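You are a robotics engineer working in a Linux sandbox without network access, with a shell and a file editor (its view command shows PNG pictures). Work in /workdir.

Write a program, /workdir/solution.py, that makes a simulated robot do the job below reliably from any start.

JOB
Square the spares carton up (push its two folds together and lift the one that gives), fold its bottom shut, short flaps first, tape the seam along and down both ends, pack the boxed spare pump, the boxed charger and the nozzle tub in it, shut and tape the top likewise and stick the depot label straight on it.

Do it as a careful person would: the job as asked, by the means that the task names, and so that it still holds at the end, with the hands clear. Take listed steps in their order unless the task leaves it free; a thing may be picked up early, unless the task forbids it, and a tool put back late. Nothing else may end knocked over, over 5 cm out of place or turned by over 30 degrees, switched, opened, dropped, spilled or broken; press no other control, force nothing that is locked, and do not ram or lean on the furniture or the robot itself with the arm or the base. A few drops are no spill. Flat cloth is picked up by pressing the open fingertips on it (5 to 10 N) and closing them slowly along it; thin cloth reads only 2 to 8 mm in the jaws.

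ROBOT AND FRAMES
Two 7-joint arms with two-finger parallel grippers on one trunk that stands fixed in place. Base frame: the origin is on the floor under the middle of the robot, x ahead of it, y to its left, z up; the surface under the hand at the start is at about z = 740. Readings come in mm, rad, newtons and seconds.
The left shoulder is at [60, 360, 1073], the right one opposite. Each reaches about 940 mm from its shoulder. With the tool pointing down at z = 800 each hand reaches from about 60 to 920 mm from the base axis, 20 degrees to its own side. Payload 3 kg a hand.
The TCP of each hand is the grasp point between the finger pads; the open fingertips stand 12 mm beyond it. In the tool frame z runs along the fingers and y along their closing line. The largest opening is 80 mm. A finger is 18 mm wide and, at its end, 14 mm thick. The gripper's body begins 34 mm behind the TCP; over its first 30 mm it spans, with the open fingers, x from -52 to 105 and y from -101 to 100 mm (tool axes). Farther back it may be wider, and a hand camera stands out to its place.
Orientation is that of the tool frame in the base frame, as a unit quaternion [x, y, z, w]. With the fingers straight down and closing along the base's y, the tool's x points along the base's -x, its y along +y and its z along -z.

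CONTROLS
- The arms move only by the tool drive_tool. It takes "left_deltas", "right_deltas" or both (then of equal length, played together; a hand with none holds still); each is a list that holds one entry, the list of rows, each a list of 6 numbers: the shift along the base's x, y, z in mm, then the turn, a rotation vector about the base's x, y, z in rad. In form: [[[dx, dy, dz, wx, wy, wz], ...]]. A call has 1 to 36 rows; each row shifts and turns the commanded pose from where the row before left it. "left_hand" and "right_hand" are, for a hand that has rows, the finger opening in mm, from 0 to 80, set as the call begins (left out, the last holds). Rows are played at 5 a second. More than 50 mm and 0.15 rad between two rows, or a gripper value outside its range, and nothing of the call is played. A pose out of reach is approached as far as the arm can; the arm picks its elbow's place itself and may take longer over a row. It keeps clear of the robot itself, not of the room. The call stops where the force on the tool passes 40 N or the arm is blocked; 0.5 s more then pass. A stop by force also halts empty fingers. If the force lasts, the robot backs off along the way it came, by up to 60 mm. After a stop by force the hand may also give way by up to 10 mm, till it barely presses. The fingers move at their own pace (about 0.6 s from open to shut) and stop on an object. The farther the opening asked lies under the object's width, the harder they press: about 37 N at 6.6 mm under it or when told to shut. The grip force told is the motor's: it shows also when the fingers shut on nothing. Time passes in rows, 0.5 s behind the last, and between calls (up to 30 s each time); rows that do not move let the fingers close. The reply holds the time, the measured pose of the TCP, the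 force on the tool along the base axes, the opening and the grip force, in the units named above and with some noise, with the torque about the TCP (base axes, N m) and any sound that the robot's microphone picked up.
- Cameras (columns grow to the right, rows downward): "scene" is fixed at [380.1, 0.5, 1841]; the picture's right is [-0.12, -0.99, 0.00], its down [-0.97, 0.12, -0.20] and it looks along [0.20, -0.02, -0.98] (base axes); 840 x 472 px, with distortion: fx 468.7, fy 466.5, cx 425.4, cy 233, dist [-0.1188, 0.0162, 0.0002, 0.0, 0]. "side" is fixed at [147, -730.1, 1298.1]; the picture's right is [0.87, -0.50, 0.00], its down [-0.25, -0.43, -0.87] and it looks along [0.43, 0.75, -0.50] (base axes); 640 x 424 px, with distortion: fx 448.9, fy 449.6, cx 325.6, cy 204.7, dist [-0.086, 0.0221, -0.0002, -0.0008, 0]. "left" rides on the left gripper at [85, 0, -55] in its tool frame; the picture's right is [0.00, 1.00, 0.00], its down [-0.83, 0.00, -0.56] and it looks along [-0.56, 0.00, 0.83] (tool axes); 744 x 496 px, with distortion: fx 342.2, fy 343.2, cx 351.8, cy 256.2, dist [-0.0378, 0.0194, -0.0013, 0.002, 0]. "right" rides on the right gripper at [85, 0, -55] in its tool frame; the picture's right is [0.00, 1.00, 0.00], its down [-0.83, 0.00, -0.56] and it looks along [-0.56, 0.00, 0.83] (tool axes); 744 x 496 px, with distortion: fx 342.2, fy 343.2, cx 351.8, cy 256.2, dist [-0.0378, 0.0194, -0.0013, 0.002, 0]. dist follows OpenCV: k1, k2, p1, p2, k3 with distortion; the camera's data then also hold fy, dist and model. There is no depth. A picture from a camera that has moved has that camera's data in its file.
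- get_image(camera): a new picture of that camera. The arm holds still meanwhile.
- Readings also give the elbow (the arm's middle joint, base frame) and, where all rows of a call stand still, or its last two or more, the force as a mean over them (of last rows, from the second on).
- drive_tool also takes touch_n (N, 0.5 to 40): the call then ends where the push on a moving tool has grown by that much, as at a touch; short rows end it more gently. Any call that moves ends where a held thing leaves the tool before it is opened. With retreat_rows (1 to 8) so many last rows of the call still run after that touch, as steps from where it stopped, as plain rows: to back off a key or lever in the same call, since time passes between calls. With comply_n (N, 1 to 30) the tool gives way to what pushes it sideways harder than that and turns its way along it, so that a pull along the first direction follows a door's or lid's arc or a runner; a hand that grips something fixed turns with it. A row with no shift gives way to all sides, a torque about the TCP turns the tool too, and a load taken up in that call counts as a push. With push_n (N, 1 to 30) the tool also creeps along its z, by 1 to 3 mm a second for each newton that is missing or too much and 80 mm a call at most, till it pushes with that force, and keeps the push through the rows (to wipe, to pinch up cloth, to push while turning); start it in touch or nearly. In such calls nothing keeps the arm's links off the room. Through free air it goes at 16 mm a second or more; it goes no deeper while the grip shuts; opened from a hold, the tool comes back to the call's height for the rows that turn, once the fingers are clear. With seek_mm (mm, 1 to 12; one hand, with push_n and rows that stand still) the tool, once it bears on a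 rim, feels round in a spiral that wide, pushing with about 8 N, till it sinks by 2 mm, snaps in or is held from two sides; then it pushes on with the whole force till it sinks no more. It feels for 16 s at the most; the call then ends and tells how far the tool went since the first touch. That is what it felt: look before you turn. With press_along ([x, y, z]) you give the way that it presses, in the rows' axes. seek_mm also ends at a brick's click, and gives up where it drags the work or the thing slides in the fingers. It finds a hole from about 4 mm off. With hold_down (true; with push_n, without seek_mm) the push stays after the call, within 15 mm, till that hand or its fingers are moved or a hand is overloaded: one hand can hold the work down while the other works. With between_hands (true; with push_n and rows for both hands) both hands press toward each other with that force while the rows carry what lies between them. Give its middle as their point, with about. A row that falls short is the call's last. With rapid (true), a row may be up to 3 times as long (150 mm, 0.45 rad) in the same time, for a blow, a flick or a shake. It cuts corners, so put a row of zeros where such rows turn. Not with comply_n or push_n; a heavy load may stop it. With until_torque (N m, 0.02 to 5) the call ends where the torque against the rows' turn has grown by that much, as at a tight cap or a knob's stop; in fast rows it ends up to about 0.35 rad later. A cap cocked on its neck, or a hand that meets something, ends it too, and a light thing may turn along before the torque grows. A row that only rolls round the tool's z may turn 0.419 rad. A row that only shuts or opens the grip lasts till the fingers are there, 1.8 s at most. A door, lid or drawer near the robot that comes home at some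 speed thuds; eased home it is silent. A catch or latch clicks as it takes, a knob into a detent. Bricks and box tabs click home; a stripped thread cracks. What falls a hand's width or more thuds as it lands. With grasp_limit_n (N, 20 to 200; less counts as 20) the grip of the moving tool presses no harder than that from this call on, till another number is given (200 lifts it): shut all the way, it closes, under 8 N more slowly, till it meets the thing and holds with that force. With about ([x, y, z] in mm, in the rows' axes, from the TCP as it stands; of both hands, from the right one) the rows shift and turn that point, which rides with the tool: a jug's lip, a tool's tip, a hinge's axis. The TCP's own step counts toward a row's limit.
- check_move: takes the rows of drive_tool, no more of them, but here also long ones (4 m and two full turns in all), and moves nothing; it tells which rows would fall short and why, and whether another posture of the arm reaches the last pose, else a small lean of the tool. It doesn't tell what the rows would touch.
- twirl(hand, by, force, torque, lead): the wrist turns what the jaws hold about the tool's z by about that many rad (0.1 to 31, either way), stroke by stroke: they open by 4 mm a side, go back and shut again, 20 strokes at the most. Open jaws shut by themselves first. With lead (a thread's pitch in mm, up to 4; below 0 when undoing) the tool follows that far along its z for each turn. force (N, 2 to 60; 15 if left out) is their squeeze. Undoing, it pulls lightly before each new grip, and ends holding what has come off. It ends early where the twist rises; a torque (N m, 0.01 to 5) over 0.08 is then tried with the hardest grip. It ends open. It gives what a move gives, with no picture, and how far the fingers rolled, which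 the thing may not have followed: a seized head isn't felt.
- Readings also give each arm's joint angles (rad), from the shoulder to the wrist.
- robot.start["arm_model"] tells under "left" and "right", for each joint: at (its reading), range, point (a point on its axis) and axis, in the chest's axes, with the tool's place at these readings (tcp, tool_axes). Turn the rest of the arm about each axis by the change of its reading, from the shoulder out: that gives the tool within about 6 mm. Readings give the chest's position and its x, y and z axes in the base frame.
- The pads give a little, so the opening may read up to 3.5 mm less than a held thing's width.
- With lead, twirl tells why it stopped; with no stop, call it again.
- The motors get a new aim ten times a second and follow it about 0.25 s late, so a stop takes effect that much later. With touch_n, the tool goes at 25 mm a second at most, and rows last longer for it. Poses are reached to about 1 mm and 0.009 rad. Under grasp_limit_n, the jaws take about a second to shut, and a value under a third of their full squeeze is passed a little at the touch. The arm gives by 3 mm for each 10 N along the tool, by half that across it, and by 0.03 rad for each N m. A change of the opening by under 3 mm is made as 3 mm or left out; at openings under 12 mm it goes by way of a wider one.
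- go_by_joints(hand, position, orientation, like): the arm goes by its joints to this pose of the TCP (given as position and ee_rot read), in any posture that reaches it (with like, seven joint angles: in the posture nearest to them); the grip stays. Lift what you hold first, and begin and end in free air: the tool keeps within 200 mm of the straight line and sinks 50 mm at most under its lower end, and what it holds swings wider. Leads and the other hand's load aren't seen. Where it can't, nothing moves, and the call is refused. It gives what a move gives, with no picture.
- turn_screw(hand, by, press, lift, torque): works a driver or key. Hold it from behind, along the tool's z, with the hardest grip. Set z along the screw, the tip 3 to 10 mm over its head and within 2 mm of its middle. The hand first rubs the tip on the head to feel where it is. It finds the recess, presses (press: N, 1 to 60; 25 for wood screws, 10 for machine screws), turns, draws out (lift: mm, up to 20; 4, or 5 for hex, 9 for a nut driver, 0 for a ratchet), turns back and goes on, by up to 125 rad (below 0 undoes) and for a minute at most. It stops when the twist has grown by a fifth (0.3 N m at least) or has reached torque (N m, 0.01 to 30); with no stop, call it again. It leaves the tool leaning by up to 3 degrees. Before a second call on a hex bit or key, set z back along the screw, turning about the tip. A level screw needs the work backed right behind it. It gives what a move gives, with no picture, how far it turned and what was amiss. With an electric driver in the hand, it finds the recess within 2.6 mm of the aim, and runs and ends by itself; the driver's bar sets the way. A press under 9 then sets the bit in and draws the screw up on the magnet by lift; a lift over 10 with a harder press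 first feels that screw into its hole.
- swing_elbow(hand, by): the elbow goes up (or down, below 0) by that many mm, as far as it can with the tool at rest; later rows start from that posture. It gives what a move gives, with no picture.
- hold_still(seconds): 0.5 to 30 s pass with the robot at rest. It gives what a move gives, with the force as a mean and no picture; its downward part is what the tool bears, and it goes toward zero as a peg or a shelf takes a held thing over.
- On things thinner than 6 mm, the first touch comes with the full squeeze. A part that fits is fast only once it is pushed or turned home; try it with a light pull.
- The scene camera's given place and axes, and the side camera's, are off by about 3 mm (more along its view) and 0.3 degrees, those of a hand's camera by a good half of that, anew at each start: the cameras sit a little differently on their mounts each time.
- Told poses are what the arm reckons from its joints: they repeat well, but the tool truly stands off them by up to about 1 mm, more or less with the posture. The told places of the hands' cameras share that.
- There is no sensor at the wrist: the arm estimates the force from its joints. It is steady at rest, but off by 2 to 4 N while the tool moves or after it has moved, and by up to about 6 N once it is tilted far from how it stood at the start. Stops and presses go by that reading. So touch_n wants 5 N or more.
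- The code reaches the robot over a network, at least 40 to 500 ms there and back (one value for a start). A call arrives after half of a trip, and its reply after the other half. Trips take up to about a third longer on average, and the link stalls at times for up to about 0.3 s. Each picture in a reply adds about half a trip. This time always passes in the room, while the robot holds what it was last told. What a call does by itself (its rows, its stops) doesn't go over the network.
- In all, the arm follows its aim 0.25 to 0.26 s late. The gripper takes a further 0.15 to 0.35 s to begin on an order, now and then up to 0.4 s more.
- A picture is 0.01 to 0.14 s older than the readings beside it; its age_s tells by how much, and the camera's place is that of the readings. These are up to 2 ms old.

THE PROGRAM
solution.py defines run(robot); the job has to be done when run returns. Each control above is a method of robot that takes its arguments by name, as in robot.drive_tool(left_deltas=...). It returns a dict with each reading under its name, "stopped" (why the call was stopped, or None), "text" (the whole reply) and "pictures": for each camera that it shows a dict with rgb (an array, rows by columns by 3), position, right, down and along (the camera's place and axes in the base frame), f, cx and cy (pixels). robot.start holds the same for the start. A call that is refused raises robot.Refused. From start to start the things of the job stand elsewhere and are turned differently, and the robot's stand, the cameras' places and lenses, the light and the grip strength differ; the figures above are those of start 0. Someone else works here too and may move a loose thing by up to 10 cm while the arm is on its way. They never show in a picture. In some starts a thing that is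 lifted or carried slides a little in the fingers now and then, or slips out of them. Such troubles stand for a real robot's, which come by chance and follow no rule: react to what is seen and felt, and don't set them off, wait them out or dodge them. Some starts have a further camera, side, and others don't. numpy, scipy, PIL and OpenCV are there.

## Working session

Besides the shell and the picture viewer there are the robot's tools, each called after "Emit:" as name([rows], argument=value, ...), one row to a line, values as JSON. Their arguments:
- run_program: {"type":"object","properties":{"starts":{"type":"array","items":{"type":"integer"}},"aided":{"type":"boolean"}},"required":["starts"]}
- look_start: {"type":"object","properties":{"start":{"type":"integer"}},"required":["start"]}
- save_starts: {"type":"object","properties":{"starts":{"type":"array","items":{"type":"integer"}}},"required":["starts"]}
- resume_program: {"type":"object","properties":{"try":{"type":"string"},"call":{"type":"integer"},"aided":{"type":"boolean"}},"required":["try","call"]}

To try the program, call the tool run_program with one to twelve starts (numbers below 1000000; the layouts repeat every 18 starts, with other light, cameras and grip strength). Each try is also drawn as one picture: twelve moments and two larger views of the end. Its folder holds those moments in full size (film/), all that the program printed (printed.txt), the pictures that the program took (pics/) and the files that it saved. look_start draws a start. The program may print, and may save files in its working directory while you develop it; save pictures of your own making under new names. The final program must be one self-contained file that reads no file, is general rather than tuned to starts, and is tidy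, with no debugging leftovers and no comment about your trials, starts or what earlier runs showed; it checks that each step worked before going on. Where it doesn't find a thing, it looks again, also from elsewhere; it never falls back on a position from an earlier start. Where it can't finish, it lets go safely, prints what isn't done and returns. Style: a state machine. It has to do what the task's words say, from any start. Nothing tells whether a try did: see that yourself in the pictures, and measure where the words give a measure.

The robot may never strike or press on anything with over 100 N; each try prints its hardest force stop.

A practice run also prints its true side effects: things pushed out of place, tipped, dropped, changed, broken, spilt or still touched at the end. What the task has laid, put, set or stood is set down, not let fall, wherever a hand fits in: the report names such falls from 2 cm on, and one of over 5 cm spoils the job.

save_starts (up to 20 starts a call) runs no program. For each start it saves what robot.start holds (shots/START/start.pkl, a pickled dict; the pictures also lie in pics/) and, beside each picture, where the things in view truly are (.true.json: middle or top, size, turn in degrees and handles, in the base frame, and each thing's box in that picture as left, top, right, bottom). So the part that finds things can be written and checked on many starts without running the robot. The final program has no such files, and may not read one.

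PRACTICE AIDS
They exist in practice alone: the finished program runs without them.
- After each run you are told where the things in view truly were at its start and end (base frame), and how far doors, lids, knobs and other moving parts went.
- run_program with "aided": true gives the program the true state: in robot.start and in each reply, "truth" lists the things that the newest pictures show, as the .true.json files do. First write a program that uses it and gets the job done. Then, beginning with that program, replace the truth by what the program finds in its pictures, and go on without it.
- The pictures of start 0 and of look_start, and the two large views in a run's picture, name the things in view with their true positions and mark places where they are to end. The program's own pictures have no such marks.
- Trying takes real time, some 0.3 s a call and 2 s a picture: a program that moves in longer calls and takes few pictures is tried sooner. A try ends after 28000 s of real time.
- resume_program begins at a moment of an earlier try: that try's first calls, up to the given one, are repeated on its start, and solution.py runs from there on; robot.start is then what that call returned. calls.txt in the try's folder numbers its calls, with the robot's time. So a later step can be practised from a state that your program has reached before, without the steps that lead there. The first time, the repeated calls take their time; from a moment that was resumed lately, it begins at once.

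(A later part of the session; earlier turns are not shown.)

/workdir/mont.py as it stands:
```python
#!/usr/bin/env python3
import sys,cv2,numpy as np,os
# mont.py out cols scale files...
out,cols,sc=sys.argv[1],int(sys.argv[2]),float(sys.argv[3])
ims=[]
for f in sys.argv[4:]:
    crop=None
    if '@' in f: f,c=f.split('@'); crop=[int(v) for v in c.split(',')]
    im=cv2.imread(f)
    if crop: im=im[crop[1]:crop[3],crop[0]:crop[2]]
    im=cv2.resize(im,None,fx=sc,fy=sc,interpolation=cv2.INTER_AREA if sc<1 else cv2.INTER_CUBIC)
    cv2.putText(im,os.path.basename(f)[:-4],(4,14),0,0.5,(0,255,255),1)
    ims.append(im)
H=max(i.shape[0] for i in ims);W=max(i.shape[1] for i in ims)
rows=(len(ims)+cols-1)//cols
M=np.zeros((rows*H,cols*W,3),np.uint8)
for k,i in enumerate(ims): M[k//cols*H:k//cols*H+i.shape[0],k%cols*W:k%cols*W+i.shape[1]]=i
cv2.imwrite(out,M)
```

View /workdir/tmp/a.png

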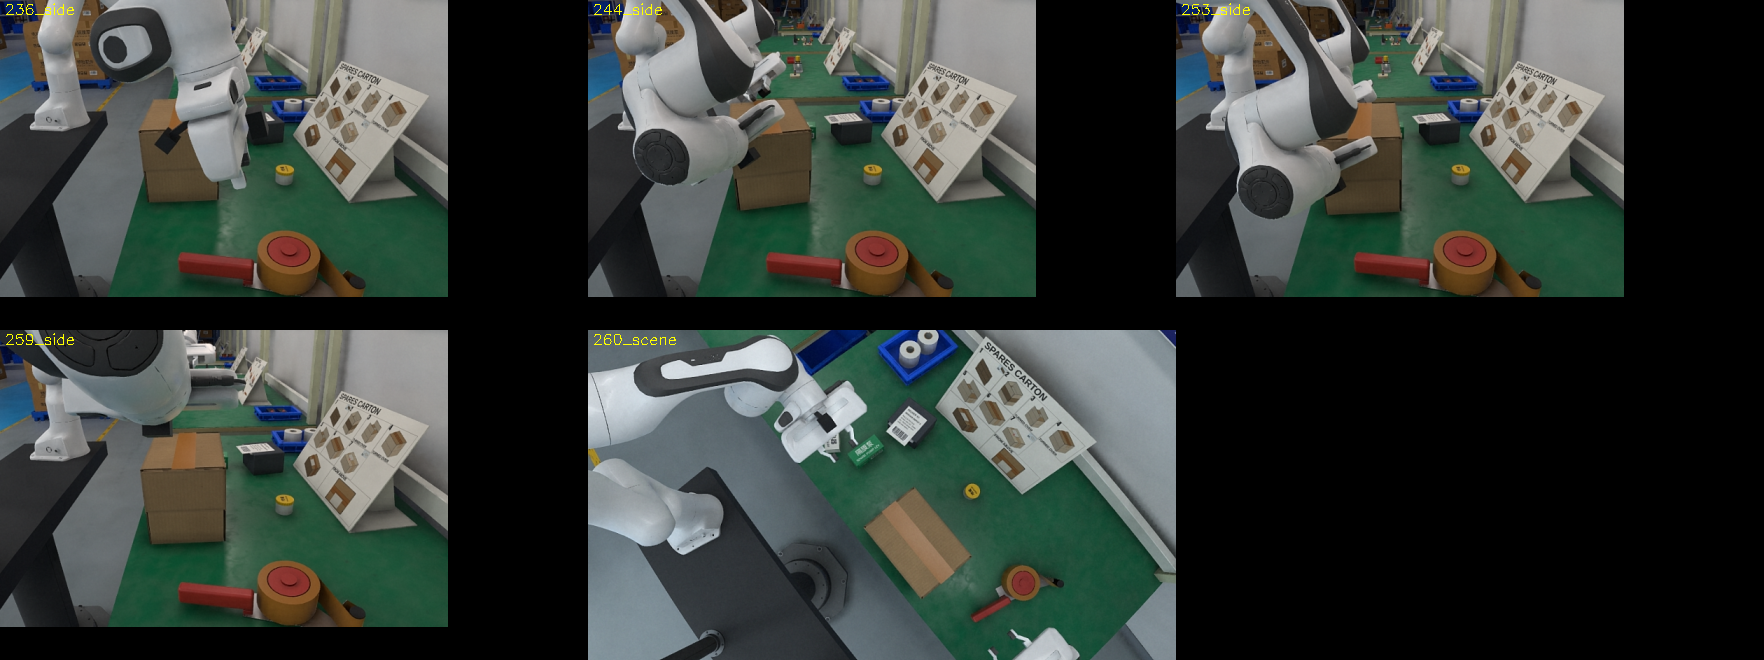

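```bash
cd /workdir && ls && ls runs | tail -5 && cat src/x_base.py && cat last.sh && cat dev.py
```

```text
dev.py
kin.py
last.sh
mont.py
pics
runs
shots
solution.py
src
start0
tmp
035_start16
036_start16
037_start16
038_start16
039_start16
import numpy as np, cv2, json, time
from scipy.spatial.transform import Rotation as Rot, Slerp
np.set_printoptions(precision=1, suppress=True, linewidth=200)
def V(*a): return np.array(a, float)
def unit(v): v=np.asarray(v,float); return v/np.linalg.norm(v)
def frame(z, y):
    z=unit(z); y=np.asarray(y,float); y=unit(y-z*(y@z)); return np.column_stack([np.cross(y,z),y,z])
def framex(z, x):
    z=unit(z); x=np.asarray(x,float); x=unit(x-z*(x@z)); return np.column_stack([x,np.cross(z,x),z])
DOWN=frame([0,0,-1],[0,1,0]); UP=V(0,0,1)
def rz(d): return Rot.from_euler('z',d,degrees=True).as_matrix()
def ry(d): return Rot.from_euler('y',d,degrees=True).as_matrix()
def rx(d): return Rot.from_euler('x',d,degrees=True).as_matrix()
def rot(a,d): return Rot.from_rotvec(unit(a)*np.radians(d)).as_matrix()
def cs(d): return np.cos(np.radians(d))
def sn(d): return np.sin(np.radians(d))
H=('left','right')
class X:
    def __init__(s, robot):
        s.r=robot; s.last=robot.start; s.T={}; s.n=0
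        if 'left_position' not in s.last: s.last=robot.hold_still(seconds=0.5); s.n+=1
        s.cmd={h:(s.pos(h),s.rot(h)) for h in H}
        s.upd(robot.start)
    def upd(s,r):
        s.fresh=set()
        for t in r.get('truth',[]): s.T[t['name']]=t; s.fresh.add(t['name'])
    def pos(s,h): return np.array(s.last[h+'_position'],float)
    def rot(s,h): return Rot.from_quat(s.last[h+'_ee_rot']).as_matrix()
    def force(s,h): return np.array(s.last[h+'_contact_force'],float)
    def go(s,step=40,ang=0.12,**kw):
        tg={h:kw.pop(h) for h in H if h in kw}
        tg={h:(v if isinstance(v,list) else [v]) for h,v in tg.items()}
        m=max(len(v) for v in tg.values())
        cur={h:s.cmd[h] for h in tg}; rows={h:[] for h in tg}; poses={h:[] for h in tg}
        for k in range(m):
            d={}
            for h,v in tg.items():
                p,R=v[min(k,len(v)-1)]
                p=cur[h][0] if p is None else np.asarray(p,float); R=cur[h][1] if R is None else R
                d[h]=(p-cur[h][0],Rot.from_matrix(R@cur[h][1].T).as_rotvec())
            n=max(1,*[int(np.ceil(max(np.linalg.norm(a)/step,np.linalg.norm(b)/ang)-1e-6)) for a,b in d.values()])
            for h,(a,b) in d.items():
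                for i in range(n):
                    rows[h].append([float(v) for v in (*(a/n),*(b/n))])
                    cur[h]=(cur[h][0]+a/n,Rot.from_rotvec(b/n).as_matrix()@cur[h][1]); poses[h].append(cur[h])
        N=len(next(iter(rows.values())))
        for i in range(0,N,36):
            s.last=s.r.drive_tool(**{h+'_deltas':[rows[h][i:i+36]] for h in tg},**kw); s.n+=1
            for h in tg: s.cmd[h]=poses[h][min(i+35,N-1)]
            if s.last['stopped']:
                print('  STOP',s.n,s.last['stopped'][:260])
                for h in H: s.cmd[h]=(s.pos(h),s.rot(h))
                s.upd(s.last); return False
            if 'push_n' in kw or 'comply_n' in kw:
                for h in tg: s.cmd[h]=(s.pos(h),s.rot(h))
        for h in tg:
            e=np.linalg.norm(s.pos(h)-s.cmd[h][0]); a=Rot.from_matrix(s.rot(h)@s.cmd[h][1].T).magnitude()
            if (e>3 or a>0.03) and np.linalg.norm(s.force(h))<4:
                print('  OFF',s.n,h,round(e,1),round(a,2),s.last[h+'_joint angles'],snd(s))
                if e>15: s.cmd[h]=(s.pos(h),s.rot(h))
        s.upd(s.last)
        return True
    def by(s,**kw):
        for h in H:
            if h in kw: kw[h]=(s.cmd[h][0]+np.asarray(kw[h],float),None)
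        return s.go(**kw)
    def grip(s,h,w,**kw):
        return s.go(**{h:(None,None),h+'_hand':w},**kw)
    def pic(s,*cams):
        out=set()
        for c in cams:
            try: r=s.r.get_image(camera=c)
            except s.r.Refused: continue
            s.n+=1; s.upd(r); out|=s.fresh
        s.fresh=out
    def st(s,t):
        print(f'[{s.n}]',t,'L',s.pos('left'),s.force('left'),s.last['left_gripper_width'],'R',s.pos('right'),s.force('right'),s.last['right_gripper_width'])
    def ang(s):
        print('     ',' '.join(''.join(w[0] for w in n.split()[2:])+'=%d'%t['now'] for n,t in sorted(s.T.items()) if 'now' in t and n in s.fresh),
          *[(V(*s.T[n].get('centre',s.T[n].get('top'))).astype(int).tolist(),s.T[n]['yaw'],s.T[n].get('tilt')) for n in ('spares carton','spares carton inside') if n in s.fresh][:1])
    def look(s,h,target,d,R):
        cam=R@V(85,0,-55); al=R@V(-0.56,0,0.83)
        s.go(**{h:(np.asarray(target,float)-al*d-cam,R)})
        s.pic(h)
    def fr(s):
        c=s.T['spares carton']; O=V(*c['centre'][:2],740)
        u=V(cs(c['yaw']),sn(c['yaw']),0); w=np.cross(UP,u)
        return u,w,lambda a,b,z:O+u*a+w*b+UP*z
def at(p,R,tip): return (p-R@np.asarray(tip,float),R)
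import builtins
_log=open('log.txt','w')
def print(*a): builtins.print(*a,file=_log,flush=True)
def gun(d,a):
    n=UP; s=np.cross(d,n)
    return np.column_stack([cs(a)*n+cs(a+90)*d,sn(a)*n+sn(a+90)*d,-s])
def still(x,t=0.5):
    x.last=x.r.hold_still(seconds=t); x.upd(x.last); x.n+=1
def snd(x):
    return [l for l in x.last['text'].split('\n') if not l.startswith(('left','right','chest','time',"stops","hardest"))]
def jn(x): print('   q',np.round(x.last['left_joint angles'],2).tolist(),np.round(x.last['right_joint angles'],2).tolist())
def parts(x):
    for n,t in sorted(x.T.items()):
        if 'carton' in n and n in x.fresh: print('     ',n[14:],t.get('centre',t.get('top')),t.get('pivot',t.get('yaw')),t.get('axis',t.get('tilt')),t.get('now'))
ARM={'left': {'at': [0.16982, -0.048, 0.0754, 2.18271, 0.00401, 1.00671, 0.24173], 'axis': [[0.0, 0.0, -1.0], [0.169, 0.9856, 0.0], [0.0473, -0.0081, -0.9988], [0.2427, 0.9701, 0.0036], [-0.8203, 0.2033, 0.5345], [0.2406, 0.9706, 0.0002], [-0.0001, -0.0001, 1.0]], 'point': [[60.0, 360.0, 0.0], [60.0, 360.0, 0.0], [45.0, 362.6, 315.6], [125.0, 342.5, 319.6], [482.7, 253.5, 184.0], [482.7, 253.5, 184.0], [568.1, 232.4, 77.0]], 'tcp': [568.2, 232.4, -23.0], 'tool_axes': [[-1.0, 0.0013, -0.0001], [0.0013, 1.0, 0.0001], [0.0001, 0.0001, -1.0]], 'range': [[-2.86234, 2.86234], [-1.72788, 1.72788], [-2.86234, 2.86234], [0.10472, 3.03687], [-2.86234, 2.86234], [-0.57596, 3.12414], [-3.64774, 2.07694]]}, 'right': {'at': [0.3077, -0.13317, 0.08901, 2.26596, 0.01326, 1.00932, 0.38764], 'axis': [[0.0, 0.0, 1.0], [-0.3029, 0.953, 0.0], [-0.1265, -0.0402, 0.9912], [-0.3857, 0.9226, -0.0118], [0.7829, 0.3205, -0.5333], [-0.3792, 0.9253, -0.0006], [-0.0008, -0.001, -1.0]], 'point': [[60.0, -360.0, 0.0], [60.0, -360.0, 0.0], [20.0, -372.7, 313.2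], [95.4, -341.0, 324.1], [436.3, -200.2, 189.1], [436.3, -200.2, 189.1], [517.7, -167.0, 82.0]], 'tcp': [517.6, -167.1, -18.0], 'tool_axes': [[-1.0, -0.0013, 0.0008], [-0.0013, 1.0, -0.001], [-0.0008, -0.001, -1.0]], 'range': [[-2.86234, 2.86234], [-1.72788, 1.72788], [-2.86234, 2.86234], [0.10472, 3.03687], [-2.86234, 2.86234], [-0.57596, 3.12414], [-3.64774, 2.07694]]}}
def fk(h,q):
    m={k:np.array(v,float) for k,v in ARM[h].items()}; R=np.eye(3); t=V(0,0,1072.9); P=[];A=[]
    for i in range(7):
        a=unit(m['axis'][i]); p=m['point'][i]; P.append(R@p+t); A.append(R@a)
        r=Rot.from_rotvec(a*(q[i]-m['at'][i])).as_matrix(); t=t+R@(p-r@p); R=R@r
    return R@m['tcp']+t, R@m['tool_axes'].T, np.array(P), np.array(A)
def balls(h,q,wd,extra=()):
    t,R,P,A=fk(h,q); B=[]; W=P[4]; z=A[4]; y=A[5]
    for l,b,r in ((0,0,50),(50,0,52),(80,0,50),(0,220,60),(0,290,58),(52,180,42),(80,140,28),(85,110,28),(90,80,28),(95,50,30)): B.append(('fore',W+y*l-z*b,r))
    for l in (-55,0,55): B.append(('elbow',P[3]+A[3]*l,58))
    for b in (130,160,195,240): B.append(('wrist',t-R[:,2]*b,47))
    B.append(('knob',t+R@V(0,70,-115),25))
    for yy in range(-83,84,15):
        for b,r in ((51,17),(76,24)): B.append(('slab',t+R@V(0,np.clip(yy,r-101,101-r),-b),r))
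    B+= [('box',t+R@V(-38,0,-58),17),('box',t+R@V(-38,0,-68),17),('cam',t+R@V(90,0,-63),19),('stalk',t+R@V(60,0,-85),12)]
    for s in (-1,1):
        for b in (4,-10,-25): B.append(('finger',t+R@V(0,s*(wd/2+7),b),8))
    return B+[(n,t+R@p,r) for n,p,r in extra]
def gunballs(T,h):
    B=[('handle',V(a,-15.5,0),15) for a in range(-142,-30,20)]+[('roll',V(34+32*cs(a),9+32*sn(a),0),29) for a in range(0,360,30)]+[('roller',V(141,-50.5,z),12) for z in(-16,0,14)]
    return [(n,T.T@(p-h),r) for n,p,r in B]
def gap(L,Rr):
    D=np.linalg.norm(np.array([b[1] for b in L])[:,None]-np.array([b[1] for b in Rr]),axis=2)-np.array([b[2] for b in L])[:,None]-np.array([b[2] for b in Rr])
    i,j=np.unravel_index(D.argmin(),D.shape); return '%d %s-%s'%(D.min(),L[i][0],Rr[j][0])
def clear(x,extra=()):
    return gap(*[balls(h,x.last[h+'_joint angles'],x.last[h+'_gripper_width'],extra if h=='right' else ()) for h in H])
def joints(x,h,pose,like):
    x.last=x.r.go_by_joints(hand=h,position=[float(a) for a in pose[0]],orientation=[float(a) for a in Rot.from_matrix(pose[1]).as_quat()],like=like); x.n+=1; x.upd(x.last); x.cmd[h]=pose
#!/bin/bash
# last.sh [cols scale] : log of newest run + montage of its pictures
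d=runs/$(ls runs | tail -1); echo $d; cat $d/log.txt 2>/dev/null
f=$(ls $d/pics/*.png | grep -v '/000_' | grep -E "${3:-.}")
[ -n "$f" ] && python3 mont.py tmp/a.png ${1:-3} ${2:-0.75} $f
import json,cv2,numpy as np
def load(p):
    p=p[:-4] if p.endswith('.png') else p
    c=json.load(open(p+'.json')); c={k:(np.array(v,float) if isinstance(v,list) else v) for k,v in c.items()}
    c['rgb']=cv2.imread(p+'.png')[:,:,::-1].copy(); return c
def proj(c,P):
    d=np.asarray(P,float)-c['position']; z=d@c['along']; x=d@c['right']/z; y=d@c['down']/z
    k1,k2,p1,p2,k3=c['dist']; r=x*x+y*y; g=1+r*(k1+r*(k2+r*k3))
    return np.stack([c['f']*(x*g+2*p1*x*y+p2*(r+2*x*x))+c['cx'],c['fy']*(y*g+p1*(r+2*y*y)+2*p2*x*y)+c['cy']],-1)
def ortho(c,O,a,b,ra,rb,s,grid=0):
    A,B=np.meshgrid(np.arange(ra[0],ra[1],1/s),np.arange(rb[1],rb[0],-1/s))
    uv=proj(c,np.asarray(O,float)+A[...,None]*np.asarray(a,float)+B[...,None]*np.asarray(b,float)).astype(np.float32)
    im=cv2.remap(c['rgb'][:,:,::-1].copy(),uv[...,0],uv[...,1],cv2.INTER_CUBIC)
    if grid:
        ov=im.copy()
        for g in range(int(np.ceil(ra[0]/grid))*grid,ra[1],grid):
            x=int((g-ra[0])*s); cv2.line(ov,(x,0),(x,im.shape[0]),(255,255,255),1); cv2.putText(im,str(g),(x+1,10),0,0.35,(0,255,255))
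        for g in range(int(np.ceil(rb[0]/grid))*grid,rb[1],grid):
            y=int((rb[1]-g)*s); cv2.line(ov,(0,y),(im.shape[1],y),(255,255,255),1); cv2.putText(im,str(g),(0,y-1),0,0.35,(0,255,255))
        im=cv2.addWeighted(im,0.8,ov,0.2,0)
    return im
import glob
def truth(k):
    T={}
    for f in sorted(glob.glob(f'/workdir/shots/{k}/pics/*.true.json')):
        d=json.load(open(f)); d=d if isinstance(d,list) else d['things']
        for t in d: T[t['name']]=t
    return T
```

```bash
cd /workdir && for r in 013 018 021 039; do echo "=== $r"; sed -n '/^def run/,$p' runs/${r}_start16/solution.py; done
```

```text
=== 013
def run(robot):
    x=X(robot)
    u,w,P=x.fr()
    RL=framex(-UP,-u); lr=-12; RR=framex(-UP*cs(lr)-u*sn(lr),u); t=V(-9,0,12); F=27
    x.go(right=(P(310,0,200),RR),left=(P(-140,0,200),RL),left_hand=40,right_hand=40,ang=0.08)
    x.go(left=[at(P(-128,0,20),RL,t)],right=[at(P(298,0,20),RR,t)],step=30)
    x.go(left=[at(P(-128,0,2),RL,t),at(P(-121+F*0.45,0,2),RL,t)],right=[at(P(298,0,3),RR,t),at(P(292-F*0.45,0,3),RR,t),at(P(292-F*0.45,0,13),RR,t)],step=4)
    x.st('push'); x.pic('side'); x.ang()
    def stop(t): return P(min(-129,-120-3.5/sn(t)+52*cs(t)/sn(t)-52),0,14)
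    def arc0(a): return at(P(120+170*cs(a)+3*sn(a)-4,0,170*sn(a)-3),RR,t)
    x.go(right=[arc0(a) for a in (15,25,35,45,55,62)],left=[(stop(a),None) for a in (15,25,35,45,55,62)],step=10); x.st(62); x.ang()
    x.go(right=[arc0(a) for a in (55,45,35,25,12)],left=[(stop(a),None) for a in (55,45,35,25,12)],step=15); x.st(12); x.ang()
    x.by(right=u*15); x.ang()
    u,w,P=x.fr()
    def RR(l): return framex(-UP*cs(l)-u*sn(l),-w)
    tip=V(0,-40,12)
    def arc(t,dz=0,l=15,du=0):
        return at(P(120+170*cs(t)+2-20*sn(l)+du,0,7+170*sn(t)-80*sn(l)+dz),RR(l),tip)
    x.by(right=UP*60)
    x.go(right=arc(12,60,du=15),right_hand=80,ang=0.08)
    x.go(right=[arc(12,6,du=15),arc(12,6,du=-6)],step=10); x.st('regrip'); x.ang()
    x.go(right=[arc(a,6,du=-4) for a in (20,30,40,50,60)],left=[(stop(a),None) for a in (20,30,40,50,60)],step=10); x.st(60); x.ang()
    for t in (70,80,90):
        x.go(right=arc(t,3 if t<75 else 0),left=(stop(t),None),step=8); x.st(t); x.ang()
    for k in range(8):
        if x.force('right')[2]>8: break
        x.by(right=-UP*2); x.st('press'); x.ang()
    x.go(left=[(P(-190,0,60),None),(P(-220,0,120),None),(P(-330,0,250),None)]); x.st('free'); x.pic('side','scene'); x.ang()
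    for n,t in x.T.items():
        if 'carton' in n and n in x.fresh and 'pivot' in t: print(n,t['centre'],t['pivot'])
=== 018
def run(robot):
    x=X(robot); x.pic('side')
    u,w,P=x.fr(); g=15
    def hands(C,u,roll,half,sh=0):
        w=np.cross(UP,u); c=UP*cs(roll)+w*sn(roll); o={}
        for h,s in (('left',1),('right',-1)):
            R=framex(s*u*cs(g)-c*sn(g),c); o[h]=at(C-s*u*half,R,(9,0,12))
        return o
    def seq(L): return {h:[o[h] for o in L] for h in H}
    def ly(t,gap): return hands(P(130*cs(t),0,3+130*sn(t)),u,-45,120+3.5/sn(t)+27*cs(t)/sn(t)+gap)
    x.by(right=UP*120)
    x.go(**hands(P(50,0,260),u,-45,210),left_hand=50,right_hand=50,ang=0.08); x.st('pre'); jn(x)
    x.go(**ly(64,30)); x.st('near'); jn(x); x.ang(); x.pic('side')
    x.go(**seq([ly(64,3),ly(70,1),ly(80,1),ly(90,1)]),step=8); x.st('sq'); x.ang()
    x.go(**ly(90,-4),step=3); x.st('squeeze'); x.ang(); x.pic('side')
    C=P(0,0,133); u2=V(0,-1,0)
    x.go(**hands(C+UP*70,u,-45,119.5),step=15); x.st('lift'); x.ang()
    C2=V(530+45,-200,740+135.5)
    x.go(**seq([hands((C+UP*70)*(1-k)+(C2+UP*70)*k,unit(u*(1-k)+u2*k),-45+90*k,119.5) for k in np.linspace(0,1,25)[1:]]),ang=0.08); x.st('turned'); jn(x); x.pic('side'); x.ang(); parts(x)
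    x.go(**hands(C2+UP*2,u2,45,119.5),step=10); x.st('down'); x.ang()
    x.go(**seq([hands(C2+UP*2,u2,45,135)]),step=3); x.go(**hands(C2+UP*2,u2,45,200),step=15); x.st('open'); x.pic('scene','side'); x.ang(); parts(x)
=== 021
def run(robot):
    x=X(robot); x.pic('side','scene')
    u=V(0,-1,0); v=V(1,0,0); C=V(530,-196,923)
    def P(a,b,z): return C+u*a+v*b+UP*z
    S={'left':-1,'right':1}; g=17
    def end(h,a,b,z,e=-9): return at(P(S[h]*a,b,z),framex(-S[h]*u*cs(g)-UP*sn(g),UP),(e,0,12))
    def short(h,a,r=32): return end(h,122-r*sn(a)+2*cs(a),0,r*cs(a)+2*sn(a))
    x.go(**{h:end(h,150,0,32) for h in H},left_hand=60,right_hand=60,ang=0.08); x.st('pre'); x.ang()
    for A in ((0,15,30),(45,60),(75,90,100)):
        x.go(**{h:[short(h,a) for a in A] for h in H},step=5); x.st(A); x.ang()
    x.by(left=-UP*3,right=-UP*3); x.st('more'); x.ang()
    RA=framex(-UP*cs(20)-v*sn(20),-v)
    def A(a,b,z): return at(P(a,b,z),RA,(-9,0,12))
    x.go(left=[end('left',110,0,35),end('left',170,0,120),A(-30,5,130)],left_hand=80,ang=0.08); x.st('over'); x.pic('side'); x.ang()
    x.go(left=[A(-20,5,60)],step=15); x.st('A1'); x.ang()
    x.go(left=[A(-8,7,35),A(0,20,2)],step=8); x.st('A2'); x.ang()
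    x.go(right=[end('right',110,0,15),end('right',150,0,40),end('right',150,-87,105),end('right',102,-87,100)],right_hand=0,step=20); x.st('B'); x.pic('side'); x.ang()
    def lg(a,p=3): return end('right',102,-87+85*sn(a),4+85*cs(a)+2*sn(a)-p)
    for L in ((0,),(8,16,24),(35,45),(55,65),(78,90)):
        x.go(right=[lg(a) for a in L],step=6); x.st(L); x.ang()
    x.pic('side')
    RV=framex(-UP,-v)
    def l2(a,p=3): return at(P(-30,87-85*sn(a),4+85*cs(a)+2*sn(a)-p),RV,(0,0,12))
    x.go(left=[A(0,15,20),A(-30,10,115),l2(0,-15)],step=20,ang=0.08); x.st('A up'); x.ang()
    for L in ((0,),(8,16,24),(35,45),(55,65)):
        x.go(left=[l2(a) for a in L],step=6); x.st(L); x.ang()
    x.go(right=[end('right',102,-2,30),end('right',102,-20,75),end('right',200,0,120)],step=20); x.st('B off'); x.ang()
    x.go(left=[l2(78),l2(90)],step=6); x.st(90); x.ang()
    x.go(left=[l2(70),l2(45,-30),l2(45,-100)],step=15); x.pic('side','scene'); x.ang(); parts(x)
=== 039
def run(robot):
    x=X(robot); x.pic('side')
    u=V(0,-1,0); w=V(1,0,0); g=22
    def hands(C,roll,half):
        c=UP*cs(roll)+w*sn(roll); o={}
        for h,s in (('left',1),('right',-1)):
            R=framex(s*u*cs(g)-c*sn(g),c); o[h]=at(C-s*u*half,R,(9,0,12))
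        return o
    def seq(L): return {h:[o[h] for o in L] for h in H}
    def low(): return [min((round(b[1][2]-b[2]-740),b[0]) for b in balls(h,x.last[h+'_joint angles'],40)) for h in H]
    def turn(C0,off,r0,r1,C1):
        A=C0+off; B=C1+rot(-u,r1-r0)@off
        x.go(**hands(A+UP*60,r0,170),left_hand=40,right_hand=40,ang=0.08); x.go(**hands(A,r0,135),step=20); x.st('near'); jn(x); print(low())
        x.go(**hands(A,r0,119.5),step=4); x.st('squeeze'); x.ang()
        x.go(**hands(A+UP*70,r0,119.5),step=15); x.st('lift'); x.ang()
        x.go(**seq([hands(A*(1-k)+B*k+UP*70,r0+(r1-r0)*k,119.5) for k in np.linspace(0,1,25)[1:]]),ang=0.08); x.st('turned'); jn(x); x.pic('side'); x.ang()
        x.go(**hands(B+UP*2,r1,119.5),step=10); x.st('down'); x.ang(); print(low())
        x.go(**hands(B+UP*2,r1,130),step=3); x.go(**seq([hands(B+UP*2,r1,140),hands(B+UP*80,r1,170)]),step=15); x.st('open'); x.ang()
    x.go(**hands(V(538,-102,1050),20,220),ang=0.08)
    turn(V(538,-102,875.5),w*40+UP*10,45,-45,V(500,-150,828.5))
    turn(V(500,-150,828.5),w*25+UP*45,65,-25,V(540,-150,793))
    x.go(**hands(V(538,-150,1100),0,260),ang=0.08); x.pic('side','scene'); parts(x)
```

View /workdir/start0/pics/000_side.png

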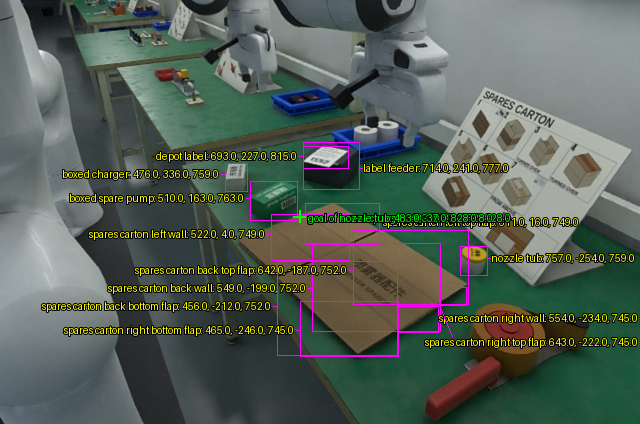

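```bash
cd /workdir && cat runs/039_start16/log.txt; ls runs/039_start16/pics | tail; cat src/x_tape.py; sed -n '/^def run/,$p' runs/038_start16/solution.py
```

```text
[4] near L [574.8  46.8 884.6] [ 2.7  0.4 -0.7] 40.0 R [ 575.  -253.   884.1] [-3.2  3.7 -3.9] 40.0
   q [-0.07, 0.65, 0.35, 1.94, 1.24, 1.22, 1.46] [0.05, 0.62, -0.22, 1.94, 1.15, 1.66, 1.31]
[(-28, 'fore'), (83, 'slab')]
[5] squeeze L [576.   34.9 884.1] [1.9 7.7 0.1] 40.2 R [ 576.1 -240.7  883.8] [-2.5 -6.7 -2.6] 40.0
      bbf=90 btf=1 bw=90 fbf=90 lbf=90 ltf=1 lw=89 rbf=90 rtf=0 rw=89 ([452, -102, 876], -90.0, 90)
[6] lift L [575.6  35.5 953.1] [ 1.4  8.2 -0.8] 40.0 R [ 575.8 -240.4  952.8] [-3.1 -2.9 -4.8] 40.0
      bbf=90 btf=1 bw=90 fbf=90 ftf=0 lbf=90 ltf=1 lw=89 rbf=90 rtf=0 rw=89 ([452, -101, 945], -90.0, 90)
  STOP 7 stopped in row 23 (left hand): the force on the tool passed its limit at 47 N (the readings are from after the stop); the commanded pose is now the measured one
[7] turned L [502.4  -2.6 953.2] [0.7 2.9 9.3] 38.6 R [ 501.4 -280.7  938.9] [-3.3  5.  -2.9] 40.0
   q [0.02, 0.21, 0.5, 2.39, 2.05, 0.86, -0.2] [0.0, 0.12, -0.22, 2.55, 1.45, 1.31, -0.17]
      bbf=90 bw=90 fbf=90 ftf=0 lbf=90 ltf=1 lw=90 rbf=90 rtf=0 rw=90 ([443, -137, 876], -81.0, 90)
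  STOP 9 stopped in row 3 (left hand): the force on the tool passed its limit at 48 N (the readings are from after the stop); the commanded pose is now the measured one
[9] down L [503.9   0.3 952.1] [1.8 2.8 6. ] 35.2 R [ 500.9 -280.7  928.3] [-1.8  3.5 -3.3] 40.0
      bbf=90 bw=90 fbf=90 ftf=-1 lbf=90 ltf=1 lw=90 rbf=90 rtf=0 rw=90 ([445, -138, 876], -81.0, 90)
[(46, 'fore'), (137, 'slab')]
  STOP 10 stopped in row 9 (left hand): the force on the tool passed its limit at 47 N (the readings are from after the stop); the commanded pose is now the measured one
[11] open L [492.3  34.1 943.3] [ 1.6  1.4 -0.2] 25.4 R [ 492.5 -333.9  945.9] [-4.   7.4 -5.2] 40.0
      bbf=90 bw=90 fbf=90 ftf=-1 lbf=89 ltf=1 lw=90 rbf=90 rtf=0 rw=90 ([448, -146, 876], -81.0, 90)
  OFF 12 left 3.3 0.01 [-0.072, 0.513, 0.365, 2.089, 1.295, 1.335, 1.758] []
  OFF 13 left 3.1 0.01 [-0.007, 0.682, 0.372, 2.0, 1.316, 1.251, 1.693] []
[13] near L [520.2  -1.2 869.1] [3.1 1.8 0.7] 40.4 R [ 521.2 -299.6  870.8] [-3.9  2.  -3.4] 40.0
   q [-0.01, 0.68, 0.37, 2.0, 1.32, 1.25, 1.69] [-0.02, 0.65, -0.26, 1.99, 1.05, 1.81, 1.52]
[(-68, 'fore'), (47, 'slab')]
[14] squeeze L [523.  -10.3 869.3] [ 1.5 15.   4.2] 39.6 R [ 521.7 -289.8  872.1] [-4.1 -8.7 -4.6] 40.2
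      bbf=90 bw=90 fbf=90 ftf=0 lbf=89 ltf=1 lw=90 rbf=89 rtf=0 rw=90 ([449, -161, 877], -82.0, 90)
[15] lift L [523.9 -10.9 937. ] [ 4.9 13.7 -5.2] 41.3 R [ 522.5 -289.7  941.6] [ -2.3 -10.8  -4.1] 40.6
      bbf=90 bw=90 fbf=90 ftf=0 lbf=89 ltf=1 lw=90 rbf=89 rtf=0 rw=90 ([449, -160, 945], -82.0, 90)
[16] turned L [496.9 -13.  880.8] [ 0.3 10.3 -0.2] 40.4 R [ 496.8 -288.6  884.3] [-3.9 -4.6 -4.1] 40.0
   q [0.08, 0.41, 0.46, 2.31, 2.03, 0.83, -0.14] [-0.03, 0.27, -0.2, 2.48, 1.41, 1.32, -0.07]
      bbf=90 bw=90 fbf=90 ftf=1 lbf=89 ltf=1 lw=89 rbf=89 rtf=0 rw=89 ([462, -151, 876], -90.0, 90)
[18] down L [496.6 -13.1 813.6] [1.1 9.2 1.1] 40.4 R [ 496.5 -287.9  816.5] [-3.2 -5.7 -4.1] 40.0
      bbf=90 btf=0 fbf=90 ftf=0 lbf=89 ltf=2 lw=89 rbf=89 rtf=1 rw=89 ([462, -150, 876], -90.0, 90)
[(-99, 'fore'), (41, 'slab')]
  OFF 20 left 3.1 0.01 [0.01, 0.326, 0.419, 2.402, 1.943, 0.902, -0.098] []
[20] open L [496.3  33.5 891.6] [ 1.1 -0.1  0.5] 40.4 R [ 496.4 -333.6  894.7] [-3.6  4.4 -4.6] 40.0
      bbf=90 bw=90 fbf=90 ftf=0 lbf=89 ltf=1 lw=89 rbf=89 rtf=1 rw=89 ([462, -150, 876], -90.0, 90)
       [462.0, -150.0, 876.0] -90.0 90 None
      back bottom flap [593.0, -151.0, 927.0] [636.0, -151.0, 927.0] [0.0, -1.0, 0.0] 90.2
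      back wall [636.0, -151.0, 876.0] [634.0, -271.0, 876.0] [0.0, 0.0, 1.0] 90.1
      front bottom flap [505.0, -150.0, 927.0] [462.0, -150.0, 927.0] [0.0, 1.0, 0.0] 90.2
      inside [549.0, -151.0, 921.0] -90.0 None None
      left bottom flap [549.0, -72.0, 923.0] [549.0, -29.0, 923.0] [1.0, 0.0, 0.0] 89.9
      left top flap [549.0, -30.0, 787.0] [549.0, -29.0, 830.0] [-1.0, 0.0, 0.0] 1.5
      left wall [549.0, -29.0, 876.0] [634.0, -31.0, 876.0] [0.0, 0.0, 1.0] 89.9
      right bottom flap [549.0, -229.0, 923.0] [549.0, -272.0, 923.0] [-1.0, 0.0, 0.0] 89.9
      right top flap [549.0, -272.0, 787.0] [549.0, -272.0, 830.0] [1.0, 0.0, 0.0] 1.1
      right wall [549.0, -272.0, 876.0] [464.0, -270.0, 876.0] [0.0, 0.0, 1.0] 89.9
236_side.json
236_side.png
244_side.json
244_side.png
253_side.json
253_side.png
259_side.json
259_side.png
260_scene.json
260_scene.png
def run(robot):
    x=X(robot)
    u=V(0,-1,0); v=V(1,0,0); C=V(536,-102,929)
    def P(a,b,z): return C+u*a+v*b+UP*z
    G=rz(-12); O=V(691,-466,769)
    T=ry(-17)@DOWN; h=V(-44,-15.5,-3); ro=V(141,-50.5,0); ex=gunballs(T,h)
    p=O+G@h
    S={'left':-1,'right':1}; g=17
    def end(h,a,b,z,e=-9): return at(P(S[h]*a,b,z),framex(-S[h]*u*cs(g)-UP*sn(g),UP),(e,0,12))
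    def W(t,z,a):
        G=gun(-u,a); return (P(t,0,z)+G@(h-ro),G@T)
    def rep(t):
        print(x.n,t,'F',x.force('right'),'w',x.last['right_gripper_width'],'L',x.force('left'),'e',x.pos('right')-x.cmd['right'][0],clear(x,ex),snd(x),[(t['centre'],t['yaw'],t['tilt']) for n,t in x.T.items() if n=='spares carton'],[t['now'] for n,t in x.T.items() if n[14:] in ('front bottom flap','back bottom flap') and n in x.fresh])
def run(robot):
    x=X(robot)
    u=V(0,-1,0); v=V(1,0,0); C=V(536,-102,929)
    def P(a,b,z): return C+u*a+v*b+UP*z
    G=rz(-12); O=V(691,-466,769)
    T=ry(-17)@DOWN; h=V(-44,-15.5,-3); ro=V(141,-50.5,0); ex=gunballs(T,h)
    p=O+G@h
    S={'left':-1,'right':1}; g=17
    def end(h,a,b,z,e=-9): return at(P(S[h]*a,b,z),framex(-S[h]*u*cs(g)-UP*sn(g),UP),(e,0,12))
    def W(t,z,a):
        G=gun(-u,a); return (P(t,0,z)+G@(h-ro),G@T)
    def rep(t):
        print(x.n,t,'F',x.force('right'),'w',x.last['right_gripper_width'],'L',x.force('left'),'e',x.pos('right')-x.cmd['right'][0],clear(x,ex),snd(x),[(t['centre'],t['yaw'],t['tilt']) for n,t in x.T.items() if n=='spares carton'],[t['now'] for n,t in x.T.items() if n[14:] in ('front bottom flap','back bottom flap') and n in x.fresh])
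    RL=framex(-UP,-u)
    x.cmd['right']=W(-112,7,115); x.cmd['left']=(P(50,0,2),RL)
    x.go(left=(P(50,0,-2),RL))
    x.go(right=W(-128,8,115),step=4); rep('edge')
    x.go(right=[W(-142,8,115),W(-144,-16,118),W(-138,-16,118)],step=6); rep('round')
    def tt(a=118): return round(float(-(x.pos('right')-W(0,-8,a)[0])@u),1)
    x.go(right=[(None,None)]*6,push_n=8,press_along=list(u)); rep(('push',tt()))
    for k in range(3):
        x.by(right=-UP*15,step=3,push_n=8,press_along=list(u)); rep(('down',tt())); print(x.pos('right')-W(0,0,118)[0])
    still(x,1); rep(('still',tt())); t=tt()
    print(x.T['red tape gun'])
    for a in (128,135,140):
        x.go(right=W(-t-1,-60,a),ang=0.05); rep(a)
    x.go(right=W(-195,-60,125),step=10); rep(t); x.cmd['right']=(x.pos('right'),x.rot('right'))
    x.go(left=[(P(50,20,170),RL),(V(600,50,1230),RL),(V(580,350,1230),RL)],step=20); rep('back')
    x.go(right=[W(-195,40,130),W(-100,100,165)],step=20,ang=0.06)
    x.go(left=(V(600,250,1010),framex(unit(V(-0.2,-1,-0.1)),UP)),ang=0.06); x.pic('left')
    x.go(right=W(180,100,160),step=20,ang=0.06)
    joints(x,'right',(p+UP*300,G@T),[0,0.17,-0.19,2.25,0.06,0.43,0]); jn(x)
    x.go(right=(p+UP*30,G@T),step=25); x.go(right=(p,G@T),step=6); x.grip('right',50); x.by(right=UP*200)
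```

```bash
cd /workdir && ls runs/039_start16/film runs/039_start16/pics/*.png | tail -30; tail -42 runs/039_start16/calls.txt | cut -c1-150 | head -24
```

```text
runs/039_start16/pics/236_side.png
runs/039_start16/pics/244_side.png
runs/039_start16/pics/253_side.png
runs/039_start16/pics/259_side.png
runs/039_start16/pics/260_scene.png

runs/039_start16/film:
00_469s.png
01_501s.png
02_501s.png
03_529s.png
04_529s.png
05_557s.png
06_557s.png
07_587s.png
08_587s.png
09_592s.png
10_592s.png
11_593s.png
168 480.8 s drive_tool
169 482.7 s drive_tool
170 484.6 s hold_still
171 486.5 s drive_tool
172 488.1 s drive_tool
173 489.5 s drive_tool
174 492.8 s drive_tool
175 500.9 s drive_tool
176 502.3 s drive_tool
177 506.8 s drive_tool
178 515.0 s drive_tool
179 518.7 s drive_tool
180 519.0 s get_image
181 523.1 s drive_tool
182 528.5 s go_by_joints
183 531.6 s drive_tool
184 533.5 s drive_tool
185 535.1 s drive_tool
186 537.0 s drive_tool
187 537.5 s get_image
188 544.0 s drive_tool
189 546.1 s drive_tool
190 547.9 s drive_tool
191 549.6 s drive_tool
```

```bash
cd /workdir && python3 mont.py tmp/a.png 3 0.8 runs/039_start16/pics/236_side.png runs/039_start16/pics/244_side.png runs/039_start16/pics/253_side.png runs/039_start16/film/05_557s.png runs/039_start16/film/06_557s.png runs/039_start16/pics/259_side.png
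```

```text
(no output)
```

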